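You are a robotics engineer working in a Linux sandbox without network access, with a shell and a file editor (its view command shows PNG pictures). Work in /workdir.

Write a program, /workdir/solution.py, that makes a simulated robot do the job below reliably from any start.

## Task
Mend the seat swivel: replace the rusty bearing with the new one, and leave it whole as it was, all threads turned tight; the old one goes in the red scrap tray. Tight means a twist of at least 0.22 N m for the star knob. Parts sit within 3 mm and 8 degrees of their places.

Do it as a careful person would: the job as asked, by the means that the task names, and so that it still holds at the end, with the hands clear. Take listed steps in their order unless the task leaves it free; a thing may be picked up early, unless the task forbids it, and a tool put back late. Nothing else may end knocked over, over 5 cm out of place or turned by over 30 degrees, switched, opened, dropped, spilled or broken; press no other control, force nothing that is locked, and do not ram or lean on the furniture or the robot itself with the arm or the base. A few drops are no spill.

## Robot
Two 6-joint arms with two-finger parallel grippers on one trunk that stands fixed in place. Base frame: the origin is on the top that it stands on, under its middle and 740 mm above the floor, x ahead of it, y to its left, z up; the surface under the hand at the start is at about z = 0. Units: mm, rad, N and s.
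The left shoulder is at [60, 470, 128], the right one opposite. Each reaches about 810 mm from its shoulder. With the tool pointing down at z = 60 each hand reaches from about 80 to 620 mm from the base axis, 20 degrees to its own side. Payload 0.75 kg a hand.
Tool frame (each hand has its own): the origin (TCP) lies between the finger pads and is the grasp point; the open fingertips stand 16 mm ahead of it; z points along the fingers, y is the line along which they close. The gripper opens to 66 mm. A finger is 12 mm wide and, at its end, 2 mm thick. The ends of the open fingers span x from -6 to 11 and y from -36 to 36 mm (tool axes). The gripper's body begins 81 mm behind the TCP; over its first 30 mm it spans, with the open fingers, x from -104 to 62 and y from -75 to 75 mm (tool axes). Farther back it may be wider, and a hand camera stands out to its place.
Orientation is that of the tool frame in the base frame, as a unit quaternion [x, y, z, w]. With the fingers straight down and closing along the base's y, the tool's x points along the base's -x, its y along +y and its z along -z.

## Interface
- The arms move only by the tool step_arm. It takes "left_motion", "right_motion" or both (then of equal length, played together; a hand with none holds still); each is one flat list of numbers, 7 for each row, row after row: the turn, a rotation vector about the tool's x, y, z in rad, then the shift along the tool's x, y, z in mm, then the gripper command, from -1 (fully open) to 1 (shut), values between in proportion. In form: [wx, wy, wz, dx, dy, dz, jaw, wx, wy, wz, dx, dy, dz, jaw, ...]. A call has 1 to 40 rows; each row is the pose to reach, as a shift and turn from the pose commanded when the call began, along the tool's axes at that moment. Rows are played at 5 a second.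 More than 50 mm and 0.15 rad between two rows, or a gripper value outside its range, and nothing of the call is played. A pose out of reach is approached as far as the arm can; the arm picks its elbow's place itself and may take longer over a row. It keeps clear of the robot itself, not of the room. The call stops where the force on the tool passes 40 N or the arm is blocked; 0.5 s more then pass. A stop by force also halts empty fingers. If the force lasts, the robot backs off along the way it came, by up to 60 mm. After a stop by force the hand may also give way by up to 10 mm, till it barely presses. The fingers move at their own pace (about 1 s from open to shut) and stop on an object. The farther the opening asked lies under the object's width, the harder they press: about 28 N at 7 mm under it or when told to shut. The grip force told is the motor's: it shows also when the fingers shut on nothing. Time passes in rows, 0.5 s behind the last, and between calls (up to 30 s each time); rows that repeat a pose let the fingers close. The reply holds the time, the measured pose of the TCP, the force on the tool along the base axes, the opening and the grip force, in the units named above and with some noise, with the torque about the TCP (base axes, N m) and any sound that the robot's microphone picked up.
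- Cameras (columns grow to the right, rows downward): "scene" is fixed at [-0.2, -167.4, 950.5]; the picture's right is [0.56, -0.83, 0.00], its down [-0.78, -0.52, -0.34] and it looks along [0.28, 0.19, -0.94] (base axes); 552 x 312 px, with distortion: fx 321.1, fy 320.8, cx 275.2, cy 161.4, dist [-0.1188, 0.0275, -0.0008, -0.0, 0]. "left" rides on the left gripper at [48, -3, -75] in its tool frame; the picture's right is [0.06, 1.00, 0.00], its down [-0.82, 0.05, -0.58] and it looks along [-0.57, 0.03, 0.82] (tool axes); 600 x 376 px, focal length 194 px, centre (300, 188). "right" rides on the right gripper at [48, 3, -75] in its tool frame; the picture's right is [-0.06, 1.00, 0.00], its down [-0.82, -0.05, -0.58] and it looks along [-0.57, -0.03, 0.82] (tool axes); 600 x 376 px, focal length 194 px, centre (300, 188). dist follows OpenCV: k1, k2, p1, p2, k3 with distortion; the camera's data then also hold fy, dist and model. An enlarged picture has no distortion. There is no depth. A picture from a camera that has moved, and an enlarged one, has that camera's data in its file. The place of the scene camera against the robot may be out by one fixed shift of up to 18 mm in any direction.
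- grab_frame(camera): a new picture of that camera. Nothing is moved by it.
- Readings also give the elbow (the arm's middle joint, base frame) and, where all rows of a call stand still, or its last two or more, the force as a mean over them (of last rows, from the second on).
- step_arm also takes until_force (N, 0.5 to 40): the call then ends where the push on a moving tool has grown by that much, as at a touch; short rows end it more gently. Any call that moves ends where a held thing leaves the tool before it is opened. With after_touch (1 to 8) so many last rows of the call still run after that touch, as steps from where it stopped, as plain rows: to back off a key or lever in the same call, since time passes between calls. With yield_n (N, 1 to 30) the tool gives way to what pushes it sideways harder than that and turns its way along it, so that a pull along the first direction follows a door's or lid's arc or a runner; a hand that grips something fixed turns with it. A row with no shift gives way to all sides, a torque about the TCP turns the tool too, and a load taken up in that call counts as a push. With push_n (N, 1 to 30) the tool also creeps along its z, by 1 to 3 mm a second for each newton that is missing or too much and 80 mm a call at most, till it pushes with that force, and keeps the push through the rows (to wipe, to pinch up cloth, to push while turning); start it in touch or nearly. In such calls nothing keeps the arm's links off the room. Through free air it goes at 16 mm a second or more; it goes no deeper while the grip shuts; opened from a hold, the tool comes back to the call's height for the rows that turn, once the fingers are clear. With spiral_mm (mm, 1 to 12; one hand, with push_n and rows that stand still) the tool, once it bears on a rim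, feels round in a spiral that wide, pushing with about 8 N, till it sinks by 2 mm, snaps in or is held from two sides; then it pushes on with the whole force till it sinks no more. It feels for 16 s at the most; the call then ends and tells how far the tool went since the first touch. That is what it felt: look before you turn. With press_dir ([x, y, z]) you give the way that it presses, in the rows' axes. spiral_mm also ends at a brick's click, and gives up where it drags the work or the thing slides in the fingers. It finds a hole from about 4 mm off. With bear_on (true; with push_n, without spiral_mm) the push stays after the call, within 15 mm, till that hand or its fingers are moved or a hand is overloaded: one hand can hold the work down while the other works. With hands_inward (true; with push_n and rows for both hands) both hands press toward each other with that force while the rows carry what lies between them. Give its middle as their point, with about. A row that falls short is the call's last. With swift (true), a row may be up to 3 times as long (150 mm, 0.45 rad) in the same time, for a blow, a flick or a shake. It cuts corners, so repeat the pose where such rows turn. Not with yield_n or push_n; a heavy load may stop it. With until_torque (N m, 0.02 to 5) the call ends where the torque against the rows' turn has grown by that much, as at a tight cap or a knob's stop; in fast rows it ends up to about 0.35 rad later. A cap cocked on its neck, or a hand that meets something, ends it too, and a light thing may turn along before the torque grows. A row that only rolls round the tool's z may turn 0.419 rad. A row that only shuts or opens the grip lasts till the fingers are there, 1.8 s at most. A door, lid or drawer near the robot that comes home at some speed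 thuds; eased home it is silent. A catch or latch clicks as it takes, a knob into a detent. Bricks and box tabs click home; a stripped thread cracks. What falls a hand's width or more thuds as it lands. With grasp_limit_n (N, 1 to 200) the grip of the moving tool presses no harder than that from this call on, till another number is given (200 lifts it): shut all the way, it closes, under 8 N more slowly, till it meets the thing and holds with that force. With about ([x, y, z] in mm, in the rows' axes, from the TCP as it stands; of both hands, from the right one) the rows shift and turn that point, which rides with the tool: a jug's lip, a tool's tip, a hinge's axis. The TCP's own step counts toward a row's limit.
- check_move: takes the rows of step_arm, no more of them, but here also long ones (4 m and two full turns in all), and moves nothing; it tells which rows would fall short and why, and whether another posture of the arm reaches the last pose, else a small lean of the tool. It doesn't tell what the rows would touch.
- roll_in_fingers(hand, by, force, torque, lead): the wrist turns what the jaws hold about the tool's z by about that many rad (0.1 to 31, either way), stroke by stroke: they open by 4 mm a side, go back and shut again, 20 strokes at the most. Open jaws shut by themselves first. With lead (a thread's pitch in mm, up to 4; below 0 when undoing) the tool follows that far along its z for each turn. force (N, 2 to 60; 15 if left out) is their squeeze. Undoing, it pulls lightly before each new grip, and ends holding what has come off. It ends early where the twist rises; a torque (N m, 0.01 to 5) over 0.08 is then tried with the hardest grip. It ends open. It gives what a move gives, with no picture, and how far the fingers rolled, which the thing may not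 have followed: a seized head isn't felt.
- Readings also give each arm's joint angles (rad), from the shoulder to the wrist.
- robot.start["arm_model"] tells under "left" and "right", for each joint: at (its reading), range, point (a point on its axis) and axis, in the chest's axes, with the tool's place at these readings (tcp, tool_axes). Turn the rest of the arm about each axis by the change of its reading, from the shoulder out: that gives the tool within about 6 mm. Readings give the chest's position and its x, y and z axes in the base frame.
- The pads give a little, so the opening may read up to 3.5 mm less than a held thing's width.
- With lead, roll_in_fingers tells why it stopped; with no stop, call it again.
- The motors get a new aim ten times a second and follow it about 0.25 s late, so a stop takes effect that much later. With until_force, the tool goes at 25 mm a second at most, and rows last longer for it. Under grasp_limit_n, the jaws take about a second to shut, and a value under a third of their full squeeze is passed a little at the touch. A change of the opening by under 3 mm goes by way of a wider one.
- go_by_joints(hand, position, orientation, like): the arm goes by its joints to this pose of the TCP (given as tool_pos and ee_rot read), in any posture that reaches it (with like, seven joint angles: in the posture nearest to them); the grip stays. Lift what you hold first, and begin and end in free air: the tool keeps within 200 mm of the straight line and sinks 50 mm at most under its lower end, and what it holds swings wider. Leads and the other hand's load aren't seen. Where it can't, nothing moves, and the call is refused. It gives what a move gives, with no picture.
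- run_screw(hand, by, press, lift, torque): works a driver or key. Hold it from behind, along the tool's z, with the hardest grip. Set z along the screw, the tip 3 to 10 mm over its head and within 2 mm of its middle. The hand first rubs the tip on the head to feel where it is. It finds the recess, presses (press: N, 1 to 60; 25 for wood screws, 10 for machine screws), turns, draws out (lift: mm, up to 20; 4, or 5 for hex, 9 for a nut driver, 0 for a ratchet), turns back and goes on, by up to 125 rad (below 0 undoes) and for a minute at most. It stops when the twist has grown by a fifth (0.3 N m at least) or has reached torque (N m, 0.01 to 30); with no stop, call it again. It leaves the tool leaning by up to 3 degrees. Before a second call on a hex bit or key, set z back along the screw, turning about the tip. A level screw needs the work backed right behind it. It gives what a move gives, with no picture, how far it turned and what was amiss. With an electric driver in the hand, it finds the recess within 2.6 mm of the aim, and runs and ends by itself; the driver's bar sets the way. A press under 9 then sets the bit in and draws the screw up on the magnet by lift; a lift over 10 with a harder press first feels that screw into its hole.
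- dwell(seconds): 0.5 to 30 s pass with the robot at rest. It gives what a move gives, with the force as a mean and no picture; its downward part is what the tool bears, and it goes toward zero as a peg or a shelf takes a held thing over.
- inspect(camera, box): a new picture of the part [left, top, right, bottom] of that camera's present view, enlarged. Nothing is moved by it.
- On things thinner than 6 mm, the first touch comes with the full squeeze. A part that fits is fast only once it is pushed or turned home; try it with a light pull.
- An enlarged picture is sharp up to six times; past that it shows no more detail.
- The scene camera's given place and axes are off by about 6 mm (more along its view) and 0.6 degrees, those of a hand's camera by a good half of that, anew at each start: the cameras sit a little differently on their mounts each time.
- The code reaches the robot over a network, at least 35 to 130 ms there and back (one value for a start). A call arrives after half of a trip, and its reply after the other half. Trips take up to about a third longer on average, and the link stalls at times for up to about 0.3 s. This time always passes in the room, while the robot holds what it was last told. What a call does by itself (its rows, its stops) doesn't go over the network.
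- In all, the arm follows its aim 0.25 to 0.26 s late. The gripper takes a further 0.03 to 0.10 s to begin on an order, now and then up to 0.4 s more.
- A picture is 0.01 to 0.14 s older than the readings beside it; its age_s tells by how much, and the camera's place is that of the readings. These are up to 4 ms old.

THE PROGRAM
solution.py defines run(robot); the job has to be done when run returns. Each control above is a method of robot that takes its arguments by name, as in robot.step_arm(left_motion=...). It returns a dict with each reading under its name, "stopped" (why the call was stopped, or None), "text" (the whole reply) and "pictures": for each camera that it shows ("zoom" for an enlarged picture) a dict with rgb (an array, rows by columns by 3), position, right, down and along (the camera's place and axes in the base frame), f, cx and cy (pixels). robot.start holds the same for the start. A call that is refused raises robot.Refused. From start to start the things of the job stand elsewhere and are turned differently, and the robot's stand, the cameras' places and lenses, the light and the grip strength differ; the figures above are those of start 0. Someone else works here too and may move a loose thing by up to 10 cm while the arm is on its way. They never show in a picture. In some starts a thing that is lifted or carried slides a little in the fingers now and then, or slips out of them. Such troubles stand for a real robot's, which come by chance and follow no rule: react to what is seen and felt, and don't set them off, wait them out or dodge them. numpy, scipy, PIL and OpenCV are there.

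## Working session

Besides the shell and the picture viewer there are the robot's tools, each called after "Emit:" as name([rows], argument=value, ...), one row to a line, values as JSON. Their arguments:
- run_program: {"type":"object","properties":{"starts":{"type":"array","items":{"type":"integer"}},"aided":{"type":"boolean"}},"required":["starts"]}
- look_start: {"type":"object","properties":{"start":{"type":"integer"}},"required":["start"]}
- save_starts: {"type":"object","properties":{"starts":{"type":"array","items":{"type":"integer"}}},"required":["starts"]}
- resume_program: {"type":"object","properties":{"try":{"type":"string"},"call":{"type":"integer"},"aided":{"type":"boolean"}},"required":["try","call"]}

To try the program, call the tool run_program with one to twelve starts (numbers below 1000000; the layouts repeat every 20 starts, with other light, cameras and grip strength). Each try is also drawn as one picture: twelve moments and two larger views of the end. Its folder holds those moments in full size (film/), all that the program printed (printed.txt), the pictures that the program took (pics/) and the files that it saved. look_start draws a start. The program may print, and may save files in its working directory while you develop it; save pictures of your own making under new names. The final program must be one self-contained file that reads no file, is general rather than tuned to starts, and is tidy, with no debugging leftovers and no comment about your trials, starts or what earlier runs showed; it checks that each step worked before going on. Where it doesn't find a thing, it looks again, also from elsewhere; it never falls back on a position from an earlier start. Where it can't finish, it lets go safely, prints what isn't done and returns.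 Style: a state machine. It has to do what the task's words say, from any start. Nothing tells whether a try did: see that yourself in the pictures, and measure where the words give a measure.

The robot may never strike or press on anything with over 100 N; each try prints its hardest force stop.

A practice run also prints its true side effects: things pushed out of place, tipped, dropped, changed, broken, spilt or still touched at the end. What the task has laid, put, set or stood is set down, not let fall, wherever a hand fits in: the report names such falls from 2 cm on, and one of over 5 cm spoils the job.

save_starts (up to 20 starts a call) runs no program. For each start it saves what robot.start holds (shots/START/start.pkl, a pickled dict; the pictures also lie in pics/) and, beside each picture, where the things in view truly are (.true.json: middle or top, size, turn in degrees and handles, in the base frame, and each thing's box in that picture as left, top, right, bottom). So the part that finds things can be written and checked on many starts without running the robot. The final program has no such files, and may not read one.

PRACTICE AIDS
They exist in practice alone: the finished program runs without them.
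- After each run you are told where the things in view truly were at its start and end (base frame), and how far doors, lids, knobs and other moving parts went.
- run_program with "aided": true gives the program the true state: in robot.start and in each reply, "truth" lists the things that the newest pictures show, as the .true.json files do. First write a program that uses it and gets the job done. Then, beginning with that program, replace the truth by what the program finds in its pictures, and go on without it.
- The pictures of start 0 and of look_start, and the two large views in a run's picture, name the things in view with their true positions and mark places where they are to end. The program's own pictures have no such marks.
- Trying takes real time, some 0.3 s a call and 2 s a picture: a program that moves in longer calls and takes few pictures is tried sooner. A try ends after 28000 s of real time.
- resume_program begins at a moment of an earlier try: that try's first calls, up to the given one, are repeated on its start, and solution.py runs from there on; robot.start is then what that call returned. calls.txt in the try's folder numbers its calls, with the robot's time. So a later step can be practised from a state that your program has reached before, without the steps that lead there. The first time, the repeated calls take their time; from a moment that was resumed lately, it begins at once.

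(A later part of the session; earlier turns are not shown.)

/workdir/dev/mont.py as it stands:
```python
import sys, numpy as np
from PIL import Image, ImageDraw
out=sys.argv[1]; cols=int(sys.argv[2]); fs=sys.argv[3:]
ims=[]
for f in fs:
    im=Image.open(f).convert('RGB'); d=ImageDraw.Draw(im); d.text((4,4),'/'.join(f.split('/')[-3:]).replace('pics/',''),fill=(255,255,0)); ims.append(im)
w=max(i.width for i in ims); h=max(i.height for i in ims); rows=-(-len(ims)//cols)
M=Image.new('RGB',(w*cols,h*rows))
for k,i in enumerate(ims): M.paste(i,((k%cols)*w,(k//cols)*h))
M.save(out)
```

Emit:
run_program(starts=[11,64,71,72,73,74,75,76,78,80,83,85])

```text
start 11: the program ran to its end; ended at 794 s after 556 calls; force stops 0; side effects: none; picture: runs/027_start11/film.png
truly, at the start (base frame, mm): new bearing middle [246.0, 164.0, 8.0], turned -126.0 degrees; seat spider middle [349.0, -11.0, 86.0], turned -90.0 degrees; brass collar middle [349.0, -11.0, 105.0], turned -90.0 degrees; star knob middle [349.0, -12.0, 121.0], turned -90.0 degrees; rusty bearing middle [349.0, -11.0, 64.0], turned -90.0 degrees; scrap top [382.0, -239.0, 4.0], turned -74.0 degrees; swivel stand middle [349.0, -11.0, 60.0], turned -90.0 degrees; red scrap tray middle [382.0, -239.0, 15.0], turned -74.0 degrees; leaflet middle [622.0, -9.0, 133.0], turned -91.0 degrees
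truly, at the end (base frame, mm): new bearing middle [350.0, -12.0, 64.0], turned -127.0 degrees; seat spider middle [350.0, -12.0, 86.0], turned -91.0 degrees; brass collar middle [350.0, -11.0, 105.0], turned -93.0 degrees; star knob middle [351.0, -11.0, 121.0], turned 25.0 degrees; rusty bearing middle [383.0, -237.0, 12.0], turned -114.0 degrees; scrap top [383.0, -239.0, 4.0], turned -74.0 degrees; yellow duster middle [278.0, 478.0, 25.0], its own corners [[383.0, 517.0, 5.0], [330.0, 433.0, 29.0], [223.0, 416.0, 39.0], [223.0, 545.0, 61.0]], 21% lying open; red scrap tray middle [383.0, -239.0, 15.0], turned -74.0 degrees; cloth tub middle [389.0, 474.0, 40.0], turned -90.0 degrees; green cloth middle [478.0, 483.0, 34.0], its own corners [[509.0, 480.0, 5.0], [454.0, 398.0, 7.0], [545.0, 405.0, 53.0], [494.0, 580.0, 62.0]], 26% lying open; swivel stand middle [349.0, -11.0, 60.0], turned -90.0 degrees; orange t-shirt middle [407.0, -629.0, 44.0], its own corners (two of the hem, then the upper outer ends) [[414.0, -723.0, 3.0], [388.0, -618.0, 2.0], [533.0, -709.0, 12.0], [347.0, -697.0, 1.0]], the middle of its top edge [438.0, -519.0, 4.0], 12% lying open
[40] Setback: no hand can get at the star knob
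[556] The swivel is mended.
[556] real 933 cpu 52 sim 793.8 pics 123

start 64: the program ran to its end; ended at 768 s after 539 calls; force stops 0; side effects: none; picture: runs/027_start64/film.png
truly, at the start (base frame, mm): new bearing middle [225.0, 12.0, 8.0], turned 80.0 degrees; seat spider middle [349.0, -11.0, 86.0], turned -90.0 degrees; brass collar middle [349.0, -11.0, 105.0], turned -90.0 degrees; star knob middle [349.0, -12.0, 121.0], turned -90.0 degrees; rusty bearing middle [349.0, -11.0, 64.0], turned -90.0 degrees; scrap top [388.0, -241.0, 4.0], turned -64.0 degrees; cloth tub middle [389.0, 474.0, 40.0], turned -90.0 degrees; green cloth middle [478.0, 483.0, 34.0], its own corners [[509.0, 480.0, 5.0], [454.0, 398.0, 7.0], [545.0, 405.0, 53.0], [494.0, 580.0, 62.0]], 26% lying open; yellow duster middle [278.0, 478.0, 25.0], its own corners [[383.0, 517.0, 5.0], [330.0, 433.0, 29.0], [223.0, 416.0, 39.0], [223.0, 545.0, 61.0]], 21% lying open; red scrap tray middle [388.0, -241.0, 15.0], turned -64.0 degrees; swivel stand middle [349.0, -11.0, 60.0], turned -90.0 degrees; leaflet middle [628.0, -34.0, 133.0], turned -91.0 degrees
truly, at the end (base frame, mm): new bearing middle [349.0, -10.0, 64.0], turned 67.0 degrees; seat spider middle [350.0, -11.0, 86.0], turned -91.0 degrees; brass collar middle [349.0, -10.0, 105.0], turned -94.0 degrees; star knob middle [350.0, -10.0, 121.0], turned 21.0 degrees; rusty bearing middle [386.0, -242.0, 12.0], turned -111.0 degrees; scrap top [388.0, -241.0, 4.0], turned -64.0 degrees; yellow duster middle [278.0, 478.0, 25.0], its own corners [[383.0, 517.0, 5.0], [330.0, 433.0, 29.0], [223.0, 416.0, 39.0], [223.0, 545.0, 61.0]], 21% lying open; red scrap tray middle [388.0, -241.0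, 15.0], turned -64.0 degrees; cloth tub middle [389.0, 474.0, 40.0], turned -90.0 degrees; green cloth middle [478.0, 483.0, 34.0], its own corners [[509.0, 480.0, 5.0], [454.0, 398.0, 7.0], [545.0, 405.0, 53.0], [494.0, 580.0, 62.0]], 26% lying open; swivel stand middle [349.0, -11.0, 60.0], turned -90.0 degrees; orange t-shirt middle [407.0, -629.0, 44.0], its own corners (two of the hem, then the upper outer ends) [[414.0, -723.0, 3.0], [388.0, -618.0, 2.0], [533.0, -709.0, 12.0], [347.0, -697.0, 1.0]], the middle of its top edge [438.0, -519.0, 4.0], 12% lying open
[539] The swivel is mended.
[539] real 889 cpu 51 sim 768.1 pics 131

start 71: the program ran to its end; ended at 895 s after 596 calls; force stops 0; side effects: none; picture: runs/027_start71/film.png
truly, at the start (base frame, mm): new bearing middle [246.0, 164.0, 8.0], turned -126.0 degrees; seat spider middle [349.0, -11.0, 86.0], turned -90.0 degrees; brass collar middle [349.0, -11.0, 105.0], turned -90.0 degrees; star knob middle [349.0, -12.0, 121.0], turned -90.0 degrees; rusty bearing middle [349.0, -11.0, 64.0], turned -90.0 degrees; scrap top [382.0, -239.0, 4.0], turned -74.0 degrees; swivel stand middle [349.0, -11.0, 60.0], turned -90.0 degrees; red scrap tray middle [382.0, -239.0, 15.0], turned -74.0 degrees; leaflet middle [622.0, -9.0, 133.0], turned -91.0 degrees
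truly, at the end (base frame, mm): new bearing middle [349.0, -12.0, 64.0], turned -126.0 degrees; seat spider middle [350.0, -10.0, 86.0], turned -90.0 degrees; brass collar middle [350.0, -10.0, 105.0], turned -92.0 degrees; star knob middle [350.0, -10.0, 121.0], turned 22.0 degrees; rusty bearing middle [385.0, -243.0, 12.0], turned -114.0 degrees; scrap top [381.0, -243.0, 4.0], turned -75.0 degrees; yellow duster middle [278.0, 478.0, 25.0], its own corners [[383.0, 517.0, 5.0], [330.0, 433.0, 29.0], [223.0, 416.0, 39.0], [223.0, 545.0, 61.0]], 21% lying open; red scrap tray middle [381.0, -243.0, 15.0], turned -75.0 degrees; cloth tub middle [389.0, 474.0, 40.0], turned -90.0 degrees; green cloth middle [478.0, 483.0, 34.0], its own corners [[509.0, 480.0, 5.0], [454.0, 398.0, 7.0], [545.0, 405.0, 53.0], [494.0, 580.0, 62.0]], 26% lying open; swivel stand middle [349.0, -11.0, 60.0], turned -90.0 degrees; orange t-shirt middle [407.0, -629.0, 44.0], its own corners (two of the hem, then the upper outer ends) [[414.0, -723.0, 3.0], [388.0, -618.0, 2.0], [533.0, -709.0, 12.0], [347.0, -697.0, 1.0]], the middle of its top edge [438.0, -519.0, 4.0], 12% lying open
[458] Setback: the star knob does not go down the post
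[596] The swivel is mended.
[596] real 1008 cpu 55 sim 894.5 pics 141

start 72: the program ran to its end; ended at 848 s after 569 calls; force stops 0; side effects: none; picture: runs/027_start72/film.png
truly, at the start (base frame, mm): new bearing middle [326.0, 144.0, 8.0], turned -174.0 degrees; seat spider middle [349.0, -11.0, 86.0], turned -90.0 degrees; brass collar middle [349.0, -11.0, 105.0], turned -90.0 degrees; star knob middle [349.0, -12.0, 121.0], turned -90.0 degrees; rusty bearing middle [349.0, -11.0, 64.0], turned -90.0 degrees; scrap top [364.0, -230.0, 4.0], turned -88.0 degrees; swivel stand middle [349.0, -11.0, 60.0], turned -90.0 degrees; red scrap tray middle [364.0, -230.0, 15.0], turned -88.0 degrees; leaflet middle [614.0, -15.0, 133.0], turned -95.0 degrees
truly, at the end (base frame, mm): new bearing middle [349.0, -12.0, 64.0], turned 177.0 degrees; seat spider middle [349.0, -10.0, 86.0], turned -90.0 degrees; brass collar middle [349.0, -11.0, 105.0], turned -99.0 degrees; star knob middle [350.0, -10.0, 121.0], turned 21.0 degrees; rusty bearing middle [368.0, -230.0, 12.0], turned -110.0 degrees; scrap top [364.0, -230.0, 4.0], turned -88.0 degrees; yellow duster middle [278.0, 478.0, 25.0], its own corners [[383.0, 517.0, 5.0], [331.0, 433.0, 29.0], [223.0, 416.0, 39.0], [223.0, 545.0, 61.0]], 21% lying open; red scrap tray middle [364.0, -230.0, 15.0], turned -88.0 degrees; cloth tub middle [389.0, 474.0, 40.0], turned -90.0 degrees; green cloth middle [478.0, 483.0, 34.0], its own corners [[509.0, 479.0, 5.0], [455.0, 398.0, 7.0], [545.0, 405.0, 53.0], [495.0, 580.0, 62.0]], 26% lying open; swivel stand middle [349.0, -11.0, 60.0], turned -90.0 degrees; orange t-shirt middle [406.0, -629.0, 44.0], its own corners (two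 of the hem, then the upper outer ends) [[414.0, -723.0, 3.0], [388.0, -619.0, 2.0], [533.0, -710.0, 12.0], [347.0, -697.0, 1.0]], the middle of its top edge [438.0, -519.0, 4.0], 12% lying open
[186] Setback: the brass collar is no longer in the fingers
[569] The swivel is mended.
[569] real 969 cpu 51 sim 847.9 pics 123

start 73: the program ran to its end; ended at 761 s after 532 calls; force stops 0; side effects: none; picture: runs/027_start73/film.png
truly, at the start (base frame, mm): new bearing middle [338.0, 290.0, 8.0], turned 170.0 degrees; seat spider middle [349.0, 39.0, 86.0], turned -90.0 degrees; brass collar middle [349.0, 39.0, 105.0], turned -90.0 degrees; star knob middle [349.0, 38.0, 121.0], turned -90.0 degrees; rusty bearing middle [349.0, 39.0, 64.0], turned -90.0 degrees; scrap top [336.0, -190.0, 4.0], turned -87.0 degrees; swivel stand middle [349.0, 39.0, 60.0], turned -90.0 degrees; red scrap tray middle [336.0, -190.0, 15.0], turned -87.0 degrees; leaflet middle [625.0, 29.0, 133.0], turned -84.0 degrees; yellow duster middle [278.0, 528.0, 25.0], its own corners [[383.0, 567.0, 5.0], [331.0, 483.0, 29.0], [223.0, 466.0, 39.0], [223.0, 595.0, 61.0]], 21% lying open
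truly, at the end (base frame, mm): new bearing middle [349.0, 38.0, 64.0], turned 145.0 degrees; seat spider middle [349.0, 38.0, 86.0], turned -90.0 degrees; brass collar middle [350.0, 38.0, 105.0], turned -78.0 degrees; star knob middle [350.0, 40.0, 121.0], turned 57.0 degrees; rusty bearing middle [335.0, -194.0, 12.0], turned -133.0 degrees; scrap top [336.0, -196.0, 4.0], turned -87.0 degrees; red scrap tray middle [336.0, -196.0, 15.0], turned -87.0 degrees; yellow duster middle [278.0, 528.0, 25.0], its own corners [[383.0, 567.0, 5.0], [331.0, 483.0, 29.0], [223.0, 466.0, 39.0], [223.0, 595.0, 61.0]], 21% lying open; cloth tub middle [389.0, 524.0, 40.0], turned -90.0 degrees; orange t-shirt middle [406.0, -579.0, 44.0], its own corners (two of the hem, then the upper outer ends) [[414.0, -673.0, 3.0], [388.0, -569.0, 2.0], [533.0, -660.0, 12.0], [347.0, -647.0, 1.0]], the middle of its top edge [438.0, -469.0, 4.0], 12% lying open; green cloth middle [478.0, 533.0, 34.0], its own corners [[509.0, 529.0, 5.0], [455.0, 448.0, 7.0], [545.0, 455.0, 53.0], [495.0, 630.0, 62.0]], 26% lying open; swivel stand middle [349.0, 39.0, 60.0], turned -90.0 degrees; yoke jig middle [657.0, -361.0, 59.0], turned -90.0 degrees
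[532] The swivel is mended.
[532] real 882 cpu 48 sim 760.9 pics 123

start 74: the program ran to its end; ended at 799 s after 556 calls; force stops 0; side effects: none; picture: runs/027_start74/film.png
truly, at the start (base frame, mm): new bearing middle [308.0, 147.0, 8.0], turned 9.0 degrees; seat spider middle [349.0, -11.0, 86.0], turned -90.0 degrees; brass collar middle [349.0, -11.0, 105.0], turned -90.0 degrees; star knob middle [349.0, -12.0, 121.0], turned -90.0 degrees; rusty bearing middle [349.0, -11.0, 64.0], turned -90.0 degrees; scrap top [354.0, -272.0, 4.0], turned -105.0 degrees; red scrap tray middle [354.0, -272.0, 15.0], turned -105.0 degrees; swivel stand middle [349.0, -11.0, 60.0], turned -90.0 degrees; leaflet middle [623.0, -42.0, 133.0], turned -96.0 degrees
truly, at the end (base frame, mm): new bearing middle [350.0, -11.0, 64.0], turned 2.0 degrees; seat spider middle [350.0, -11.0, 86.0], turned -90.0 degrees; brass collar middle [350.0, -11.0, 105.0], turned -68.0 degrees; star knob middle [350.0, -10.0, 121.0], turned 23.0 degrees; rusty bearing middle [356.0, -272.0, 12.0], turned -142.0 degrees; scrap top [354.0, -272.0, 4.0], turned -105.0 degrees; red scrap tray middle [354.0, -272.0, 15.0], turned -105.0 degrees; yellow duster middle [278.0, 478.0, 25.0], its own corners [[383.0, 517.0, 5.0], [330.0, 433.0, 29.0], [223.0, 416.0, 39.0], [223.0, 545.0, 61.0]], 21% lying open; cloth tub middle [389.0, 474.0, 40.0], turned -90.0 degrees; green cloth middle [478.0, 483.0, 34.0], its own corners [[509.0, 480.0, 5.0], [454.0, 398.0, 7.0], [545.0, 405.0, 53.0], [494.0, 580.0, 62.0]], 26% lying open; swivel stand middle [349.0, -11.0, 60.0], turned -90.0 degrees; orange t-shirt middle [407.0, -629.0, 44.0], its own corners (two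 of the hem, then the upper outer ends) [[414.0, -723.0, 3.0], [388.0, -618.0, 2.0], [533.0, -709.0, 12.0], [347.0, -697.0, 1.0]], the middle of its top edge [438.0, -519.0, 4.0], 12% lying open; yoke jig middle [657.0, -411.0, 59.0], turned -90.0 degrees
[332] Setback: the spider does not go down the post
[352] Setback: the spider does not go down the post
[556] The swivel is mended.
[556] real 915 cpu 52 sim 799.3 pics 125

start 75: the program ran to its end; ended at 771 s after 522 calls; force stops 0; side effects: none; picture: runs/027_start75/film.png
truly, at the start (base frame, mm): new bearing middle [348.0, 132.0, 8.0], turned -168.0 degrees; seat spider middle [349.0, -11.0, 86.0], turned -90.0 degrees; brass collar middle [349.0, -11.0, 105.0], turned -90.0 degrees; star knob middle [349.0, -12.0, 121.0], turned -90.0 degrees; rusty bearing middle [349.0, -11.0, 64.0], turned -90.0 degrees; scrap top [317.0, -261.0, 4.0], turned -96.0 degrees; swivel stand middle [349.0, -11.0, 60.0], turned -90.0 degrees; red scrap tray middle [317.0, -261.0, 15.0], turned -96.0 degrees; leaflet middle [631.0, 1.0, 133.0], turned -84.0 degrees
truly, at the end (base frame, mm): new bearing middle [349.0, -12.0, 64.0], turned -178.0 degrees; seat spider middle [350.0, -10.0, 86.0], turned -90.0 degrees; brass collar middle [350.0, -10.0, 105.0], turned -102.0 degrees; star knob middle [350.0, -10.0, 121.0], turned 24.0 degrees; rusty bearing middle [320.0, -260.0, 12.0], turned -139.0 degrees; scrap top [317.0, -261.0, 4.0], turned -96.0 degrees; red scrap tray middle [317.0, -261.0, 15.0], turned -96.0 degrees; yellow duster middle [278.0, 478.0, 25.0], its own corners [[383.0, 517.0, 5.0], [331.0, 433.0, 29.0], [223.0, 416.0, 39.0], [223.0, 545.0, 61.0]], 21% lying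 open; cloth tub middle [389.0, 474.0, 40.0], turned -90.0 degrees; green cloth middle [478.0, 483.0, 34.0], its own corners [[509.0, 479.0, 5.0], [455.0, 398.0, 7.0], [545.0, 405.0, 53.0], [495.0, 580.0, 62.0]], 26% lying open; swivel stand middle [349.0, -11.0, 60.0], turned -90.0 degrees; orange t-shirt middle [406.0, -629.0, 44.0], its own corners (two of the hem, then the upper outer ends) [[414.0, -723.0, 3.0], [388.0, -619.0, 2.0], [533.0, -710.0, 12.0], [347.0, -697.0, 1.0]], the middle of its top edge [438.0, -519.0, 4.0], 12% lying open
[522] The swivel is mended.
[522] real 927 cpu 48 sim 770.8 pics 117

start 76: the program ran to its end; ended at 779 s after 822 calls; force stops 0; side effects: none; picture: runs/027_start76/film.png
truly, at the start (base frame, mm): new bearing middle [266.0, 201.0, 8.0], turned 63.0 degrees; seat spider middle [349.0, 39.0, 86.0], turned -90.0 degrees; brass collar middle [349.0, 39.0, 105.0], turned -90.0 degrees; star knob middle [349.0, 38.0, 121.0], turned -90.0 degrees; rusty bearing middle [349.0, 39.0, 64.0], turned -90.0 degrees; scrap top [384.0, -204.0, 4.0], turned -103.0 degrees; red scrap tray middle [384.0, -204.0, 15.0], turned -103.0 degrees; swivel stand middle [349.0, 39.0, 60.0], turned -90.0 degrees; leaflet middle [636.0, 77.0, 133.0], turned -94.0 degrees
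truly, at the end (base frame, mm): new bearing middle [266.0, 201.0, 8.0], turned 63.0 degrees; seat spider middle [349.0, 39.0, 86.0], turned -90.0 degrees; brass collar middle [318.0, 81.0, 89.0], turned 144.0 degrees; star knob middle [180.0, 247.0, 12.0], turned -98.0 degrees; rusty bearing middle [349.0, 39.0, 64.0], turned -90.0 degrees; scrap top [384.0, -204.0, 4.0], turned -103.0 degrees; red scrap tray middle [384.0, -204.0, 15.0], turned -103.0 degrees; yellow duster middle [278.0, 528.0, 25.0], its own corners [[383.0, 567.0, 5.0], [331.0, 483.0, 29.0], [223.0, 466.0, 39.0], [223.0, 595.0, 61.0]], 21% lying open; cloth tub middle [389.0, 524.0, 40.0], turned -90.0 degrees; swivel stand middle [349.0, 39.0, 60.0], turned -90.0 degrees; green cloth middle [478.0, 533.0, 34.0], its own corners [[509.0, 529.0, 5.0], [455.0, 448.0, 7.0], [545.0, 455.0, 53.0], [495.0, 630.0, 62.0]], 26% lying open
[164] Setback: the brass collar is no longer in the fingers
[245] Setback: the brass collar is not to be seen
[327] Setback: the brass collar is not to be seen
[409] Setback: the brass collar is not to be seen
[492] Setback: the brass collar is not to be seen
[575] Setback: the brass collar is not to be seen
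[658] Setback: the brass collar is not to be seen
[741] Setback: the brass collar is not to be seen
[822] Setback: the brass collar is not to be seen
[822] real 1001 cpu 123 sim 778.1 pics 433

start 78: the program ran to its end; ended at 728 s after 500 calls; force stops 0; side effects: none; picture: runs/027_start78/film.png
truly, at the start (base frame, mm): new bearing middle [210.0, 144.0, 8.0], turned -44.0 degrees; seat spider middle [349.0, -11.0, 86.0], turned -90.0 degrees; brass collar middle [349.0, -11.0, 105.0], turned -90.0 degrees; star knob middle [349.0, -12.0, 121.0], turned -90.0 degrees; rusty bearing middle [349.0, -11.0, 64.0], turned -90.0 degrees; scrap top [316.0, -258.0, 4.0], turned -108.0 degrees; red scrap tray middle [316.0, -258.0, 15.0], turned -108.0 degrees; swivel stand middle [349.0, -11.0, 60.0], turned -90.0 degrees; leaflet middle [614.0, -7.0, 133.0], turned -84.0 degrees
truly, at the end (base frame, mm): new bearing middle [349.0, -12.0, 64.0], turned -40.0 degrees; seat spider middle [349.0, -10.0, 86.0], turned -90.0 degrees; brass collar middle [349.0, -11.0, 105.0], turned -99.0 degrees; star knob middle [350.0, -10.0, 121.0], turned 27.0 degrees; rusty bearing middle [318.0, -261.0, 12.0], turned -167.0 degrees; scrap top [316.0, -258.0, 4.0], turned -108.0 degrees; red scrap tray middle [316.0, -258.0, 15.0], turned -108.0 degrees; yellow duster middle [278.0, 478.0, 25.0], its own corners [[383.0, 517.0, 5.0], [331.0, 433.0, 29.0], [223.0, 416.0, 39.0], [223.0, 545.0, 61.0]], 21% lying open; cloth tub middle [389.0, 474.0, 40.0], turned -90.0 degrees; green cloth middle [478.0, 483.0, 34.0], its own corners [[509.0, 479.0, 5.0], [455.0, 398.0, 7.0], [545.0, 405.0, 53.0], [495.0, 580.0, 62.0]], 26% lying open; swivel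 stand middle [349.0, -11.0, 60.0], turned -90.0 degrees; orange t-shirt middle [406.0, -629.0, 44.0], its own corners (two of the hem, then the upper outer ends) [[414.0, -723.0, 3.0], [388.0, -619.0, 2.0], [533.0, -710.0, 12.0], [347.0, -697.0, 1.0]], the middle of its top edge [438.0, -519.0, 4.0], 12% lying open
[500] The swivel is mended.
[500] real 880 cpu 46 sim 728.1 pics 110

start 80: the program ran to its end; ended at 725 s after 514 calls; force stops 0; side effects: none; picture: runs/027_start80/film.png
truly, at the start (base frame, mm): new bearing middle [274.0, 179.0, 8.0], turned -180.0 degrees; seat spider middle [349.0, -11.0, 86.0], turned -90.0 degrees; brass collar middle [349.0, -11.0, 105.0], turned -90.0 degrees; star knob middle [349.0, -12.0, 121.0], turned -90.0 degrees; rusty bearing middle [349.0, -11.0, 64.0], turned -90.0 degrees; scrap top [315.0, -278.0, 4.0], turned -117.0 degrees; swivel stand middle [349.0, -11.0, 60.0], turned -90.0 degrees; red scrap tray middle [315.0, -278.0, 15.0], turned -117.0 degrees; leaflet middle [645.0, -19.0, 133.0], turned -88.0 degrees
truly, at the end (base frame, mm): new bearing middle [349.0, -11.0, 64.0], turned 177.0 degrees; seat spider middle [349.0, -11.0, 86.0], turned -90.0 degrees; brass collar middle [349.0, -11.0, 105.0], turned -100.0 degrees; star knob middle [350.0, -11.0, 121.0], turned 15.0 degrees; rusty bearing middle [319.0, -283.0, 12.0], turned -140.0 degrees; scrap top [316.0, -278.0, 4.0], turned -117.0 degrees; red scrap tray middle [316.0, -278.0, 15.0], turned -117.0 degrees; cloth tub middle [389.0, 474.0, 40.0], turned -90.0 degrees; orange t-shirt middle [407.0, -629.0, 44.0], its own corners (two of the hem, then the upper outer ends) [[414.0, -723.0, 3.0], [388.0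, -618.0, 2.0], [533.0, -709.0, 12.0], [347.0, -697.0, 1.0]], the middle of its top edge [438.0, -519.0, 4.0], 12% lying open; swivel stand middle [349.0, -11.0, 60.0], turned -90.0 degrees
[514] The swivel is mended.
[514] real 853 cpu 47 sim 725.4 pics 112

start 83: the program ran to its end; ended at 828 s after 552 calls; force stops 0; side effects: none; picture: runs/027_start83/film.png
truly, at the start (base frame, mm): new bearing middle [429.0, 223.0, 8.0], turned -4.0 degrees; seat spider middle [349.0, -11.0, 86.0], turned -90.0 degrees; brass collar middle [349.0, -11.0, 105.0], turned -90.0 degrees; star knob middle [349.0, -12.0, 121.0], turned -90.0 degrees; rusty bearing middle [349.0, -11.0, 64.0], turned -90.0 degrees; scrap top [316.0, -256.0, 4.0], turned -65.0 degrees; swivel stand middle [349.0, -11.0, 60.0], turned -90.0 degrees; red scrap tray middle [316.0, -256.0, 15.0], turned -65.0 degrees; leaflet middle [631.0, 23.0, 133.0], turned -88.0 degrees
truly, at the end (base frame, mm): new bearing middle [349.0, -11.0, 64.0], turned -30.0 degrees; seat spider middle [349.0, -11.0, 86.0], turned -90.0 degrees; brass collar middle [348.0, -11.0, 105.0], turned -98.0 degrees; star knob middle [350.0, -11.0, 121.0], turned 21.0 degrees; rusty bearing middle [317.0, -247.0, 12.0], turned -135.0 degrees; scrap top [316.0, -256.0, 4.0], turned -65.0 degrees; red scrap tray middle [316.0, -256.0, 15.0], turned -65.0 degrees; yellow duster middle [278.0, 478.0, 25.0], its own corners [[383.0, 517.0, 5.0], [330.0, 433.0, 29.0], [223.0, 416.0, 39.0], [223.0, 545.0, 61.0]], 21% lying open; cloth tub middle [389.0, 474.0, 40.0], turned -90.0 degrees; green cloth middle [478.0, 483.0, 34.0], its own corners [[509.0, 480.0, 5.0], [454.0, 398.0, 7.0], [545.0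, 405.0, 53.0], [494.0, 580.0, 62.0]], 26% lying open; orange t-shirt middle [407.0, -629.0, 44.0], its own corners (two of the hem, then the upper outer ends) [[414.0, -723.0, 3.0], [388.0, -618.0, 2.0], [533.0, -709.0, 12.0], [347.0, -697.0, 1.0]], the middle of its top edge [438.0, -519.0, 4.0], 12% lying open; swivel stand middle [349.0, -11.0, 60.0], turned -90.0 degrees; yoke jig middle [657.0, -411.0, 59.0], turned -90.0 degrees
[301] Setback: the new bearing does not go down the post
[552] The swivel is mended.
[552] real 973 cpu 48 sim 828.1 pics 117

start 85: the program ran to its end; ended at 738 s after 522 calls; force stops 0; side effects: none; picture: runs/027_start85/film.png
truly, at the start (base frame, mm): new bearing middle [384.0, 144.0, 8.0], turned 165.0 degrees; seat spider middle [349.0, -11.0, 86.0], turned -90.0 degrees; brass collar middle [349.0, -11.0, 105.0], turned -90.0 degrees; star knob middle [349.0, -12.0, 121.0], turned -90.0 degrees; rusty bearing middle [349.0, -11.0, 64.0], turned -90.0 degrees; scrap top [325.0, -257.0, 4.0], turned -110.0 degrees; swivel stand middle [349.0, -11.0, 60.0], turned -90.0 degrees; red scrap tray middle [325.0, -257.0, 15.0], turned -110.0 degrees; leaflet middle [633.0, 6.0, 133.0], turned -87.0 degrees
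truly, at the end (base frame, mm): new bearing middle [349.0, -11.0, 64.0], turned 151.0 degrees; seat spider middle [349.0, -11.0, 86.0], turned -90.0 degrees; brass collar middle [350.0, -11.0, 105.0], turned -120.0 degrees; star knob middle [350.0, -10.0, 121.0], turned 19.0 degrees; rusty bearing middle [322.0, -251.0, 12.0], turned -166.0 degrees; scrap top [326.0, -257.0, 4.0], turned -110.0 degrees; red scrap tray middle [326.0, -257.0, 15.0], turned -110.0 degrees; yellow duster middle [278.0, 478.0, 25.0], its own corners [[383.0, 517.0, 5.0], [330.0, 433.0, 29.0], [223.0, 416.0, 39.0], [223.0, 545.0, 61.0]], 21% lying open; cloth tub middle [389.0, 474.0, 40.0], turned -90.0 degrees; green cloth middle [478.0, 483.0, 34.0], its own corners [[509.0, 480.0, 5.0], [454.0, 398.0, 7.0], [545.0, 405.0, 53.0], [494.0, 580.0, 62.0]], 26% lying open; swivel stand middle [349.0, -11.0, 60.0], turned -90.0 degrees; orange t-shirt middle [407.0, -629.0, 44.0], its own corners (two of the hem, then the upper outer ends) [[414.0, -723.0, 3.0], [388.0, -618.0, 2.0], [533.0, -709.0, 12.0], [347.0, -697.0, 1.0]], the middle of its top edge [438.0, -519.0, 4.0], 12% lying open
[522] The swivel is mended.
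[522] real 868 cpu 47 sim 737.9 pics 116
```

```bash
cd /workdir && for p in 76:152:180 11:14:50 72:176:204; do IFS=: read s a b <<<$p; echo == $s; awk -F'[][]' -v a=$a -v b=$b '$2>=a && $2<=b' runs/027_start$s/say.txt | cut -c1-170; done; ls runs/027_start76 | awk -F_ '$1>="f0160" && $1<="f0180"'
```

```text
== 76
[155]   see stand 275/285=0.96
[155] sight left innov [-0.43 -0.37 -0.06] [-1.02  1.08 -0.29] left [-0.09  0.12  0.01] J6 -0.02
[156]   see brass collar 262/266=0.98 z 100.8 tint [0.35 1.45] off [-0.17 -0.38 -0.22] [0.21 0.26 0.  ]
[158]   see stand 266/274=0.97
[158] sight left innov [ 0.1   0.04 -0.06] [ 0.19  0.05 -0.02] left [ 0.08 -0.02 -0.03] J6 -0.02
[159]   see brass collar 273/280=0.97 z 100.6 tint [0.35 1.47] off [ 0.21  0.1  -0.17] [ 0.18  0.07 -0.  ]
[159] STATE grasp brass collar table left t 210.2
[161] settle 1 [-0.06  0.12  0.18] [ 0.01 -0.09  1.22] push 3.6
[162] shut brass collar 28.7 [ 0.13 -0.24  0.79]
[162] STATE lift brass collar table left t 214.9
[164] PRINT Setback: the brass collar is no longer in the fingers
[164] STATE recover brass collar table left t 217.8
[165] STATE take_stock brass collar table left t 219.4
[168]   see stand 220/242=0.91
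[168] sight left innov [-0.1  -0.21 -0.  ] [-0.31  0.15 -0.73] left [-0.16  0.12 -0.26] J6 -0.02
[169]   see brass collar 73/181=0.40 z 106.1 tint [0.22 0.08] off [-3.09  7.1   2.09] [ 0.01  0.08 -0.  ]
[170]   see brass collar 64/188=0.34 z 108.7 tint [0.24 0.09] off [ 6.25  4.21 -4.32] [ 0.19  0.03 -0.  ]
[171]   see brass collar 72/198=0.36 z 124.2 tint [0.23 0.08] off [-5.17 -0.06  2.22] [-0.12 -0.3   0.  ]
[172]   see brass collar 55/152=0.36 z -13.7 tint [0.31 1.25] off [ -8.28   4.65 -13.66] [ 0.07 -0.09 -0.  ]
[172]   see brass collar tip1.6 45/92=0.49 z 26.3 tint [0.21 0.07] off [-4.   -2.66  1.29] [ -0.76  -1.99 -44.7 ]
[174]   see brass collar 0/0=0.00 z -7.2 tint [0. 0.] off [-9.53 -2.7  -7.16] [0. 0. 0.]
[174]   see brass collar tip1.6 0/0=0.00 z 23.9 tint [0. 0.] off [-10.4   11.58  -1.13] [  0.     0.   -99.97]
[176]   see brass collar 44/135=0.33 z -4.0 tint [0.39 0.19] off [-4.71  6.46 -4.04] [-0.08 -0.02  0.  ]
[176]   see brass collar tip1.6 44/76=0.58 z 0.1 tint [0.48 0.3 ] off [-7.46 -2.75  0.05] [-0.63  2.54 16.5 ]
[177]   see brass collar 49/147=0.33 z -8.1 tint [0.36 0.42] off [-10.32  -1.93  -8.1 ] [-0.09 -0.04 -0.  ]
[177]   see brass collar tip1.6 32/81=0.40 z 0.3 tint [0.59 0.49] off [-10.81  -0.51   0.27] [-0.02 -0.93 -3.7 ]
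[180]   see brass collar 55/118=0.47 z 22.1 tint [0.25 0.1 ] off [-23.45  13.36  22.12] [-0.31 -0.25  0.  ]
[180]   see brass collar tip1.6 35/72=0.49 z 26.0 tint [0.34 1.34] off [ 2.42 -1.95  1.03] [ -0.25  -0.08 -54.24]
== 11
[16]   see stand 212/218=0.97
[16] SURPRISE 46.59719355708954 10.337398726152191
[18]   see stand 214/217=0.99
[18] SURPRISE 46.86331394069972 10.335513607197658
[18] sight right innov [6.64 4.72 0.12] [ 32.85 -32.33  -8.46] left [ 0.28 -0.12 -0.08] J6 -0.02
[19]   see spider 346/366=0.95 z 72.3 tint [0.22 0.09] off [-0.21 -0.24  0.31] [-0.13 -0.21 -0.03]
[20]   see stand 212/219=0.97
[20] sight right innov [0.15 0.23 0.02] [ 0.67 -0.16 -0.16] left [ 0.32 -0.07 -0.08] J6 -0.02
[20] STATE find_things  None right t 25.6
[28]   see scrap tray 106/183=0.58 z 1.9 tint [1.   0.14] off [ 9.33 -1.07  1.88] [-0.12 -0.28 -1.65]
[34]   see scrap tray 222/273=0.81 z 2.2 tint [0.98 0.12] off [0.14 3.23 2.17] [-0.69 -0.59 -1.82]
[36]   see new bearing 60/111=0.54 z -4.2 tint [0.23 0.08] off [ 3.99 -7.68 -4.18] [0.29 0.42 0.  ]
[37]   see new bearing 62/129=0.48 z 18.0 tint [0.2  0.11] off [-7.76  0.88 -7.04] [-0.03  0.16 -0.  ]
[38]   see new bearing 114/245=0.47 z 7.4 tint [0.04 0.09] off [-14.82  10.03   7.4 ] [ 0.36 -0.19 -0.  ]
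[40]   see new bearing 112/114=0.98 z 6.3 tint [0.04 0.06] off [-1.11 -8.45  6.29] [ 0.38 -0.27 -0.  ]
[40] STATE choose  None right t 46.1
[40] plan star knob table strain inf right False
[40] plan star knob table strain inf right False
[40] PRINT Setback: no hand can get at the star knob
[40] STATE recover star knob table right t 46.1
[40] STATE take_stock star knob table right t 46.1
[43]   see stand 213/239=0.89
[43] sight right innov [-0.85  1.24 -0.  ] [4.8  2.99 0.66] left [0.49 0.35 0.17] J6 0.12
[44]   see star knob 219/222=0.99 z 111.1 tint [ 0.02 -0.07] off [ 0.05 -0.55 -1.38] [ 0.5   0.08 18.05]
[44] STATE choose star knob table right t 51.5
[44] plan star knob table strain 29.3 right (np.float64(0.0), np.float64(-0.6))
[44] STATE approach star knob table right t 51.5
[47]   see stand 261/264=0.99
[47] sight right innov [ 0.26 -0.24 -0.4 ] [-2.67  0.02 -0.33] left [-0.28 -0.13 -0.04] J6 0.74
[48]   see star knob 249/268=0.93 z 111.0 tint [ 0.07 -0.01] off [-0.74  0.78 -0.08] [0.15 0.03 0.45]
[48] STATE wind star knob table right t 56.4
[50]   see stand 205/210=0.98
[50] sight right innov [ 0.19  0.37 -0.08] [-0.68 -0.8  -0.6 ] left [ 0.14 -0.13  0.01] J6 1.98
== 72
[176]   see stand 261/275=0.95
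[176] sight right innov [ 0.11 -0.13 -0.01] [ 0.01 -0.09 -0.21] left [-0.02 -0.07 -0.08] J6 0.0
[177]   see brass collar 255/266=0.96 z 100.7 tint [0.33 1.43] off [-0.06 -0.01  0.01] [-0.16  0.24  0.  ]
[177] STATE grasp brass collar table right t 264.4
[183] settle 5 [-0.22  0.17  0.03] [ 0.03  0.55 -0.23] push 5.9
[184] shut brass collar 28.0 [ 0.21  0.01 -1.56]
[184] STATE lift brass collar table right t 277.6
[186] PRINT Setback: the brass collar is no longer in the fingers
[186] STATE recover brass collar table right t 280.4
[187] STATE take_stock brass collar table right t 282.6
[190]   see stand 223/244=0.91
[190] sight right innov [ 0.   -0.05  0.06] [ 0.14  0.14 -0.28] left [-0.01  0.01 -0.13] J6 -0.0
[191]   see brass collar 169/171=0.99 z 101.3 tint [0.32 1.28] off [ 0.38 -0.04 -2.74] [-0.37  0.09  0.  ]
[191] STATE choose brass collar table right t 284.8
[191] plan brass collar table strain 4.4 right (np.float64(0.14), np.float64(0.0))
[191] STATE approach brass collar table right t 284.8
[194]   see stand 281/288=0.98
[194] sight right innov [ 0.04 -0.08 -0.03] [ 0.07 -0.11 -0.31] left [-0.04 -0.04 -0.17] J6 0.0
[195]   see brass collar 254/258=0.98 z 101.0 tint [0.33 1.35] off [-0.11  0.06 -0.28] [-0.15  0.17  0.  ]
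[197]   see stand 255/264=0.97
[197] sight right innov [ 0.01 -0.01  0.  ] [-0.21 -0.18  0.21] left [-0.07 -0.06  0.13] J6 0.0
[198]   see brass collar 267/274=0.97 z 100.5 tint [0.33 1.38] off [ 0.1  0.1 -0.5] [-0.18  0.11 -0.  ]
[198] STATE grasp brass collar table right t 290.1
[203] settle 4 [ 0.11  0.07 -0.16] [ 0.09  0.69 -0.46] push 6.0
[204] shut brass collar 27.6 [ 0.16  0.12 -1.  ]
[204] STATE lift brass collar table right t 301.1
f0168_043_stand.jpg
f0169_044_brass_collar.jpg
f0170_045_brass_collar.jpg
f0171_046_brass_collar.jpg
f0172_047_brass_collar.jpg
f0172_048_brass_collar_tip1.6.jpg
f0174_049_brass_collar.jpg
f0174_050_brass_collar_tip1.6.jpg
f0176_051_brass_collar.jpg
f0176_052_brass_collar_tip1.6.jpg
f0177_053_brass_collar.jpg
f0177_054_brass_collar_tip1.6.jpg
f0180_055_brass_collar.jpg
f0180_056_brass_collar_tip1.6.jpg
```

```bash
cd /workdir && for p in 71:440:476 74:318:372 83:284:322; do IFS=: read s a b <<<$p; echo == $s; awk -F'[][]' -v a=$a -v b=$b '$2>=a && $2<=b' runs/027_start$s/say.txt | sed 's/tint \[[^]]*\]//' | cut -c1-150; done
```

```text
== 71
[441] settle 8 [ 2.1  -0.99 -0.63] [-0.85  2.26  1.43] push 10.3
[442]   see star knob 162/170=0.95 z 127.6  off [-0.1  -0.17  0.22] [-0.11  0.14  0.01]
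[443]   see stand 197/206=0.96
[443] sight right innov [ 0.13  0.3  -0.27] [0.28 0.18 0.19] left [ 0.29 -0.01  0.09] J6 -2.79
[449] settle 6 [ 1.8  -1.07 -1.04] [-0.43  0.63  1.26] push 9.9
[450]   see star knob 162/173=0.94 z 127.2  off [ 0.03  0.05 -0.05] [ 0.1  -0.01  0.04]
[451]   see stand 205/211=0.97
[451] sight right innov [ 0.05  0.17 -0.01] [ 0.21 -0.11 -0.17] left [ 0.18 -0.08 -0.12] J6 -2.79
[451] held star knob slide 1.0 z 1.3 tilt 0.017
[451] STATE insert star knob post right t 644.0
[452]   lower 9.6 [-0.2   0.65] push -4.9 -1.8 [-3.9 -6.6 -1.9]
[453]   lower 7.7 [-0.39  0.16] push -12.5 -3.5 [ -9.1 -15.8  -4.5]
[454]   lower 5.6 [-1.11  0.3 ] push -12.8 -4.0 [ -9.  -15.8  -5. ]
[455]   lower 4.1 [-1.11  0.67] push -4.1 1.1 [-3.3 -6.   0.1]
[456]   lower 4.0 [-0.27  1.56] push 3.6 5.9 [-1.4 -0.9  4.9]
[457]   lower 4.0 [-0.27  1.61] push 1.8 5.4 [-4.  -6.2  4.4]
[458]   see star knob 161/171=0.94 z 121.7  off [-0.    0.07 -0.05] [0.1  0.1  0.05]
[458] inserted star knob over rest 4.0 [-0.27  1.61]
[458] PRINT Setback: the star knob does not go down the post
[458] STATE recover star knob post right t 651.1
[461] STATE carry star knob post right t 655.8
[461] held star knob slide 1.1 z 1.2 tilt 0.015
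[461] aim star knob post 27.4 [365.5  -19.01 109.5 ]
[465]   see star knob 160/172=0.93 z 146.6  off [ 0.05 -0.01 -0.07] [-0.17 -0.27 -0.17]
[465] STATE line_up star knob post right t 660.0
[468]   see stand 210/215=0.98
[468] sight right innov [ 0.13  0.18 -0.05] [ 0.07 -0.42 -0.18] left [ 0.21 -0.1  -0.09] J6 -2.8
== 74
[319] settle 3 [-0.14 -0.05 -0.01] [ 0.27 -0.34 -0.21] push 9.7
[320]   see spider 340/349=0.97 z 125.8  off [ 0.02 -0.02  0.02] [-0.02  0.02  0.01]
[321]   see stand 102/106=0.96
[321] sight right innov [-0.33 -0.27  0.05] [-0.37  0.99 -0.04] left [-0.34  0.93 -0.1 ] J6 -0.63
[321] STATE insert spider post right t 446.0
[322]   lower 48.4 [ 0.53 -0.14] push 7.7 -0.1 [ 9.6 10.9 -0.7]
[323]   lower 41.7 [-0.3  -0.47] push 7.2 -0.1 [ 8.7 10.4 -0.9]
[324]   lower 35.0 [-0.75 -0.63] push 3.3 -0.1 [ 4.3  5.8 -1. ]
[325]   lower 35.2 [-1.15 -0.22] push -3.8 -2.1 [-1.2 -0.4 -3.1]
[326]   lower 35.2 [-1.15 -0.52] push -11.1 -3.7 [-5.6 -9.3 -4.7]
[327]   lower 36.2 [-0.43  0.18] push -4.6 0.1 [-1.9 -4.3 -0.9]
[328]   lower 32.3 [0.08 0.93] push -6.0 -0.4 [-4.2 -5.7 -1.4]
[329]   lower 31.4 [-0.41  1.43] push 0.9 3.0 [-0.4 -0.7  2. ]
[330]   lower 28.0 [-0.03  1.07] push -3.2 0.8 [-3.  -4.3 -0.2]
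[331]   lower 27.9 [0.29 1.48] push 14.7 11.5 [ 4.2  5.6 10.5]
[332]   see spider 340/349=0.97 z 99.9  off [-0.02 -0.02  0.  ] [-0.01 -0.    0.01]
[332] inserted spider over rest 27.9 [0.29 1.48]
[332] PRINT Setback: the spider does not go down the post
[332] STATE recover spider post right t 458.8
[334] STATE carry spider post right t 462.3
[334] held spider slide 1.6 z 0.5 tilt 0.01
[334] aim spider post 2.2 [345.87 -16.87  72.  ]
[336]   see spider 340/349=0.97 z 132.8  off [ 0.01  0.04 -0.02] [ 0.02 -0.01  0.01]
[336] STATE line_up spider post right t 463.3
[337]   see stand 122/125=0.98
[337] sight right innov [ 0.09 -0.22 -0.09] [-0.28  0.19  0.02] left [-0.2   0.12  0.03] J6 -0.62
[340] settle 3 [ 0.19  0.05 -0.25] [ 0.44 -0.45 -0.78] push 8.3
[341]   see spider 338/349=0.97 z 125.2  off [-0.01 -0.04  0.02] [-0.02  0.03  0.02]
[342]   see stand 103/107=0.96
[342] sight right innov [-0.23 -0.18 -0.  ] [-0.47  1.13  0.01] left [-0.31  0.82 -0.02] J6 -0.63
[342] STATE insert spider post right t 470.0
[343]   lower 48.2 [ 0.24 -0.5 ] push 2.2 -1.9 [ 4.5  6.  -2.9]
[344]   lower 41.4 [-0.87 -0.19] push 7.9 0.4 [ 8.3 11.2 -0.6]
[345]   lower 35.6 [-0.92 -0.25] push 1.3 -1.4 [ 3.5  4.7 -2.4]
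[346]   lower 35.8 [-1.44  0.24] push 4.5 1.2 [3.8 6.3 0.2]
[347]   lower 35.9 [-1.31 -0.17] push -12.0 -4.9 [-6.4 -8.1 -5.9]
[348]   lower 34.3 [-0.81  0.4 ] push -5.3 -0.4 [-3.3 -3.6 -1.4]
[349]   lower 31.8 [-0.2   0.57] push -2.7 0.5 [-1.3 -2.2 -0.5]
[350]   lower 30.1 [0.71 0.73] push -0.5 1.3 [-0.3 -0.2  0.3]
[351]   lower 28.0 [0.69 1.1 ] push 12.3 9.9 [3.5 5.3 8.9]
[352]   see spider 341/347=0.98 z 100.0  off [ 0.01 -0.01 -0.  ] [ 0.01 -0.02 -0.01]
[352] inserted spider over rest 28.0 [0.69 1.1 ]
[352] PRINT Setback: the spider does not go down the post
[352] STATE recover spider post right t 481.7
[354] STATE carry spider post right t 485.2
[354] held spider slide 1.6 z 0.5 tilt 0.01
[354] aim spider post 2.2 [345.87 -16.87  72.  ]
[356]   see spider 340/349=0.97 z 136.7  off [-0.    0.04 -0.04] [-0.02 -0.02  0.  ]
[356] STATE line_up spider post right t 486.2
[357]   see stand 171/216=0.79
[357] SURPRISE 20.468345264344105 0.7948229935928872
[359]   see stand 125/129=0.97
[359] sight right innov [-0.04 -0.04 -0.11] [ 0.01  0.3  -0.08] left [-0.03  0.16 -0.06] J6 -0.62
[361] settle 2 [-0.08  0.38  0.1 ] [-0.27  0.3  -2.16] push 6.6
[362]   see spider 341/349=0.98 z 123.9  off [ 0.01 -0.02  0.04] [ 0.02 -0.   -0.01]
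[363]   see stand 138/138=1.00
[363] sight right innov [-0.08 -0.04 -0.1 ] [ 0.15 -3.75 -0.1 ] left [ 0.08 -0.62 -0.02] J6 -0.64
[365] settle 2 [ 0.24 -0.25  0.17] [-0.09  0.32  2.17] push 6.2
[366]   see spider 338/349=0.97 z 128.1  off [-0.01  0.02 -0.03] [-0.03 -0.01  0.01]
[367]   see stand 120/121=0.99
[367] sight right innov [-0.01 -0.12 -0.07] [-0.23  3.4  -0.13] left [-0.15  3.01 -0.08] J6 -0.63
[367] STATE insert spider post right t 500.2
[368]   lower 49.3 [-0.92  0.56] push 2.6 -0.4 [ 3.5  4.7 -0.4]
[369]   lower 44.8 [-0.87 -0.36] push 2.5 0.0 [ 3.4  4.2 -0.3]
[370]   lower 39.4 [0.02 0.11] push 1.2 0.8 [1.2 1.5 0.5]
[371]   lower 33.4 [-0.92  0.92] push 1.1 1.4 [0.4 0.5 1.3]
[372]   lower 30.4 [-0.71  0.26] push -0.4 0.2 [-1.1 -1.2  0.2]
== 83
[285]   see new bearing 250/255=0.98 z 141.2  off [-0.01 -0.01 -0.  ] [ 0.02  0.04 -0.  ]
[285] STATE line_up new bearing post left t 428.0
[286]   see stand 394/394=1.00
[286] sight left innov [-1.45 -1.64  0.08] [-3.75  3.95  0.16] left [-0.5   0.59 -0.16] J6 0.0
[291] settle 3 [0.1  0.34 0.  ] [ 0.52  0.26 -1.03] push 5.4
[292]   see new bearing 252/255=0.99 z 125.0  off [-0.01  0.01  0.  ] [-0.    0.02  0.  ]
[293]   see stand 367/368=1.00
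[293] sight left innov [-0.36 -0.32  0.05] [-0.62  0.34 -0.03] left [-0.38  0.3  -0.06] J6 0.02
[293] STATE insert new bearing post left t 436.6
[294]   lower 60.3 [0.03 0.73] push 6.2 0.4 [ 3.4 -6.1  2.5]
[295]   lower 51.6 [0.83 1.47] push 6.0 -0.3 [ 4.4 -6.6  1.5]
[296]   lower 50.7 [0.82 0.06] push -0.3 -2.2 [-0.3 -0.8 -0.9]
[297]   lower 49.3 [0.43 0.64] push 4.0 0.7 [ 1.4 -3.4  2.3]
[298]   lower 44.7 [-1.83 -0.09] push -8.9 -2.4 [-6.   9.4 -2.1]
[299]   lower 44.3 [-1.73 -0.21] push -4.2 0.8 [-3.8  6.9  1.8]
[300]   lower 44.4 [-0.53 -2.21] push 4.1 4.5 [-1.3  1.5  6. ]
[301]   see new bearing 252/255=0.99 z 100.4  off [-0.01  0.02  0.02] [ 0.03  0.01 -0.  ]
[301] inserted new bearing over rest 44.4 [-0.53 -2.21]
[301] PRINT Setback: the new bearing does not go down the post
[301] STATE recover new bearing post left t 444.6
[303] STATE carry new bearing post left t 447.7
[303] held new bearing slide 0.6 z -0.1 tilt 0.025
[303] aim new bearing post 0.0 [345.25  -5.93  56.  ]
[305]   see new bearing 250/255=0.98 z 133.0  off [ 0.01 -0.02 -0.03] [-0.03  0.01  0.  ]
[305] STATE line_up new bearing post left t 448.7
[306]   see stand 379/381=0.99
[306] sight left innov [-0.24 -0.19  0.01] [-0.31  0.31  0.21] left [-0.26  0.32  0.09] J6 0.02
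[309] settle 3 [0.13 0.18 0.05] [-0.03  0.26 -0.49] push 7.1
[310]   see new bearing 251/255=0.98 z 125.5  off [-0.    0.    0.01] [ 0.01 -0.01  0.  ]
[311]   see stand 368/370=0.99
[311] sight left innov [-0.13 -0.12 -0.02] [-0.1   0.32  0.21] left [-0.11  0.22  0.13] J6 0.02
[311] STATE insert new bearing post left t 455.2
[312]   lower 61.8 [0.39 0.94] push 8.9 0.0 [  7.8 -13.4  -0.3]
[313]   lower 58.3 [ 0.85 -0.02] push 6.3 0.9 [ 5.7 -8.3  0.6]
[314]   lower 50.5 [-0.43  0.39] push 6.9 0.1 [  6.1 -10.2  -0.2]
[315]   lower 49.5 [-0.21  0.27] push 7.8 1.7 [ 5.8 -9.2  1.4]
[316]   lower 49.5 [-0.21  0.27] push 1.5 -1.3 [ 2.1 -3.9 -1.6]
[317]   lower 49.0 [-0.5   0.76] push -4.4 -1.3 [-2.7  4.1 -1.9]
[318]   lower 48.9 [-0.4   0.56] push -0.1 1.9 [-0.7  0.9  1.6]
[319]   lower 44.1 [0.12 0.5 ] push -9.3 -0.4 [-5.4 10.2 -1.4]
[320]   lower 43.6 [ 0.88 -0.89] push 1.8 2.9 [-0.6 -0.7  2.3]
[321]   lower 39.8 [ 0.15 -1.03] push -6.5 -0.8 [-4.2  6.8 -1.8]
[322]   lower 34.4 [ 0.42 -1.1 ] push 3.7 3.8 [ 0.2 -2.8  2.8]
```

```bash
cd /workdir && R=runs/027_start; python dev/mont.py v/m.png 2 $(ls ${R}74/f0321*) $(ls ${R}74/f0357*) $(ls ${R}74/f0363*) $(ls ${R}74/f0367*) $(ls ${R}76/f0168*) $(ls ${R}76/f0180*|head -1); awk -F'[][]' '$2>=305 && $2<=318 || $2>=372 && $2<=400' runs/027_start74/say.txt | sed 's/tint \[[^]]*\]//' | cut -c1-150
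```

```text
[306] settle 1 [0.17 0.04 0.2 ] [ 0.67  0.26 -0.03] push 3.6
[307] shut spider 39.4 [-0.34  0.33 -0.89]
[307] STATE lift spider post right t 428.2
[310]   see spider 353/354=1.00 z 27.3  off [ 0.45 -1.79 -0.41] [-0.29 -0.31 -0.99]
[310] STATE carry spider post right t 430.8
[310] held spider slide 1.6 z 0.5 tilt 0.009
[310] aim spider post 2.2 [345.87 -16.87  72.  ]
[314]   see spider 343/350=0.98 z 137.7  off [-0.05 -0.02 -0.06] [-0.09 -0.01 -0.01]
[314] STATE line_up spider post right t 438.1
[315]   see stand 151/157=0.96
[315] sight right innov [-0.02 -0.25 -0.06] [-0.49  4.21 -0.63] left [-0.06  0.69 -0.22] J6 -0.62
[372]   lower 30.4 [-0.71  0.26] push -0.4 0.2 [-1.1 -1.2  0.2]
[373]   lower 27.7 [-1.03  0.32] push 1.5 1.7 [0.5 0.1 1.8]
[374]   lower 24.3 [-0.54  0.43] push -4.9 -1.0 [-4.4 -4.  -1.2]
[375]   lower 20.7 [-0.74  0.54] push -4.4 -0.6 [-3.1 -3.2 -1. ]
[376]   lower 14.1 [-0.29  0.4 ] push 0.4 1.5 [-0.4  0.1  1.2]
[377]   lower 6.3 [-0.24  0.48] push 1.9 2.1 [0.7 0.5 1.8]
[378]   lower 3.5 [-0.17  0.32] push 1.8 1.8 [0.5 1.  1.6]
[379]   lower -0.2 [0.12 0.66] push 4.2 4.5 [0.5 0.3 4.5]
[380]   lower -0.3 [0.32 1.06] push 13.0 9.5 [2.8 4.3 9.7]
[380] inserted spider over rest -0.3 [0.32 1.06]
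[381]   eased 1.6 [-2.1 -1.5  2.8] 101.5
[385]   see stand 244/249=0.98
[385] sight right innov [-0.05  0.11 -0.01] [ 0.8  -0.46  0.43] left [ 0.06 -0.01  0.22] J6 -0.64
[386]   see spider 442/467=0.95 z 71.6  off [ 0.52  0.37 -0.36] [-0.37 -0.11 -0.03]
[386] seated spider [ 0.53  0.37 71.64] -0.21460962732294117
[386] STATE choose spider post right t 522.4
[386] plan brass collar post strain 7.2 left (np.float64(0.25), np.float64(0.0))
[386] STATE approach brass collar post left t 522.4
[393]   see brass collar 228/230=0.99 z 1.9  off [1.92 1.19 2.81] [ 0.26 -0.13  0.  ]
[395]   see brass collar 237/239=0.99 z 1.5  off [-0.13 -0.88 -0.43] [ 0.3   0.14 -0.  ]
[395] STATE grasp brass collar post left t 536.5
[397] settle 1 [-0.5  -0.21 -0.02] [ 0.18 -0.65  0.84] push 4.0
[398] shut brass collar 28.5 [0.46 1.01 0.12]
[398] STATE lift brass collar post left t 540.8
```

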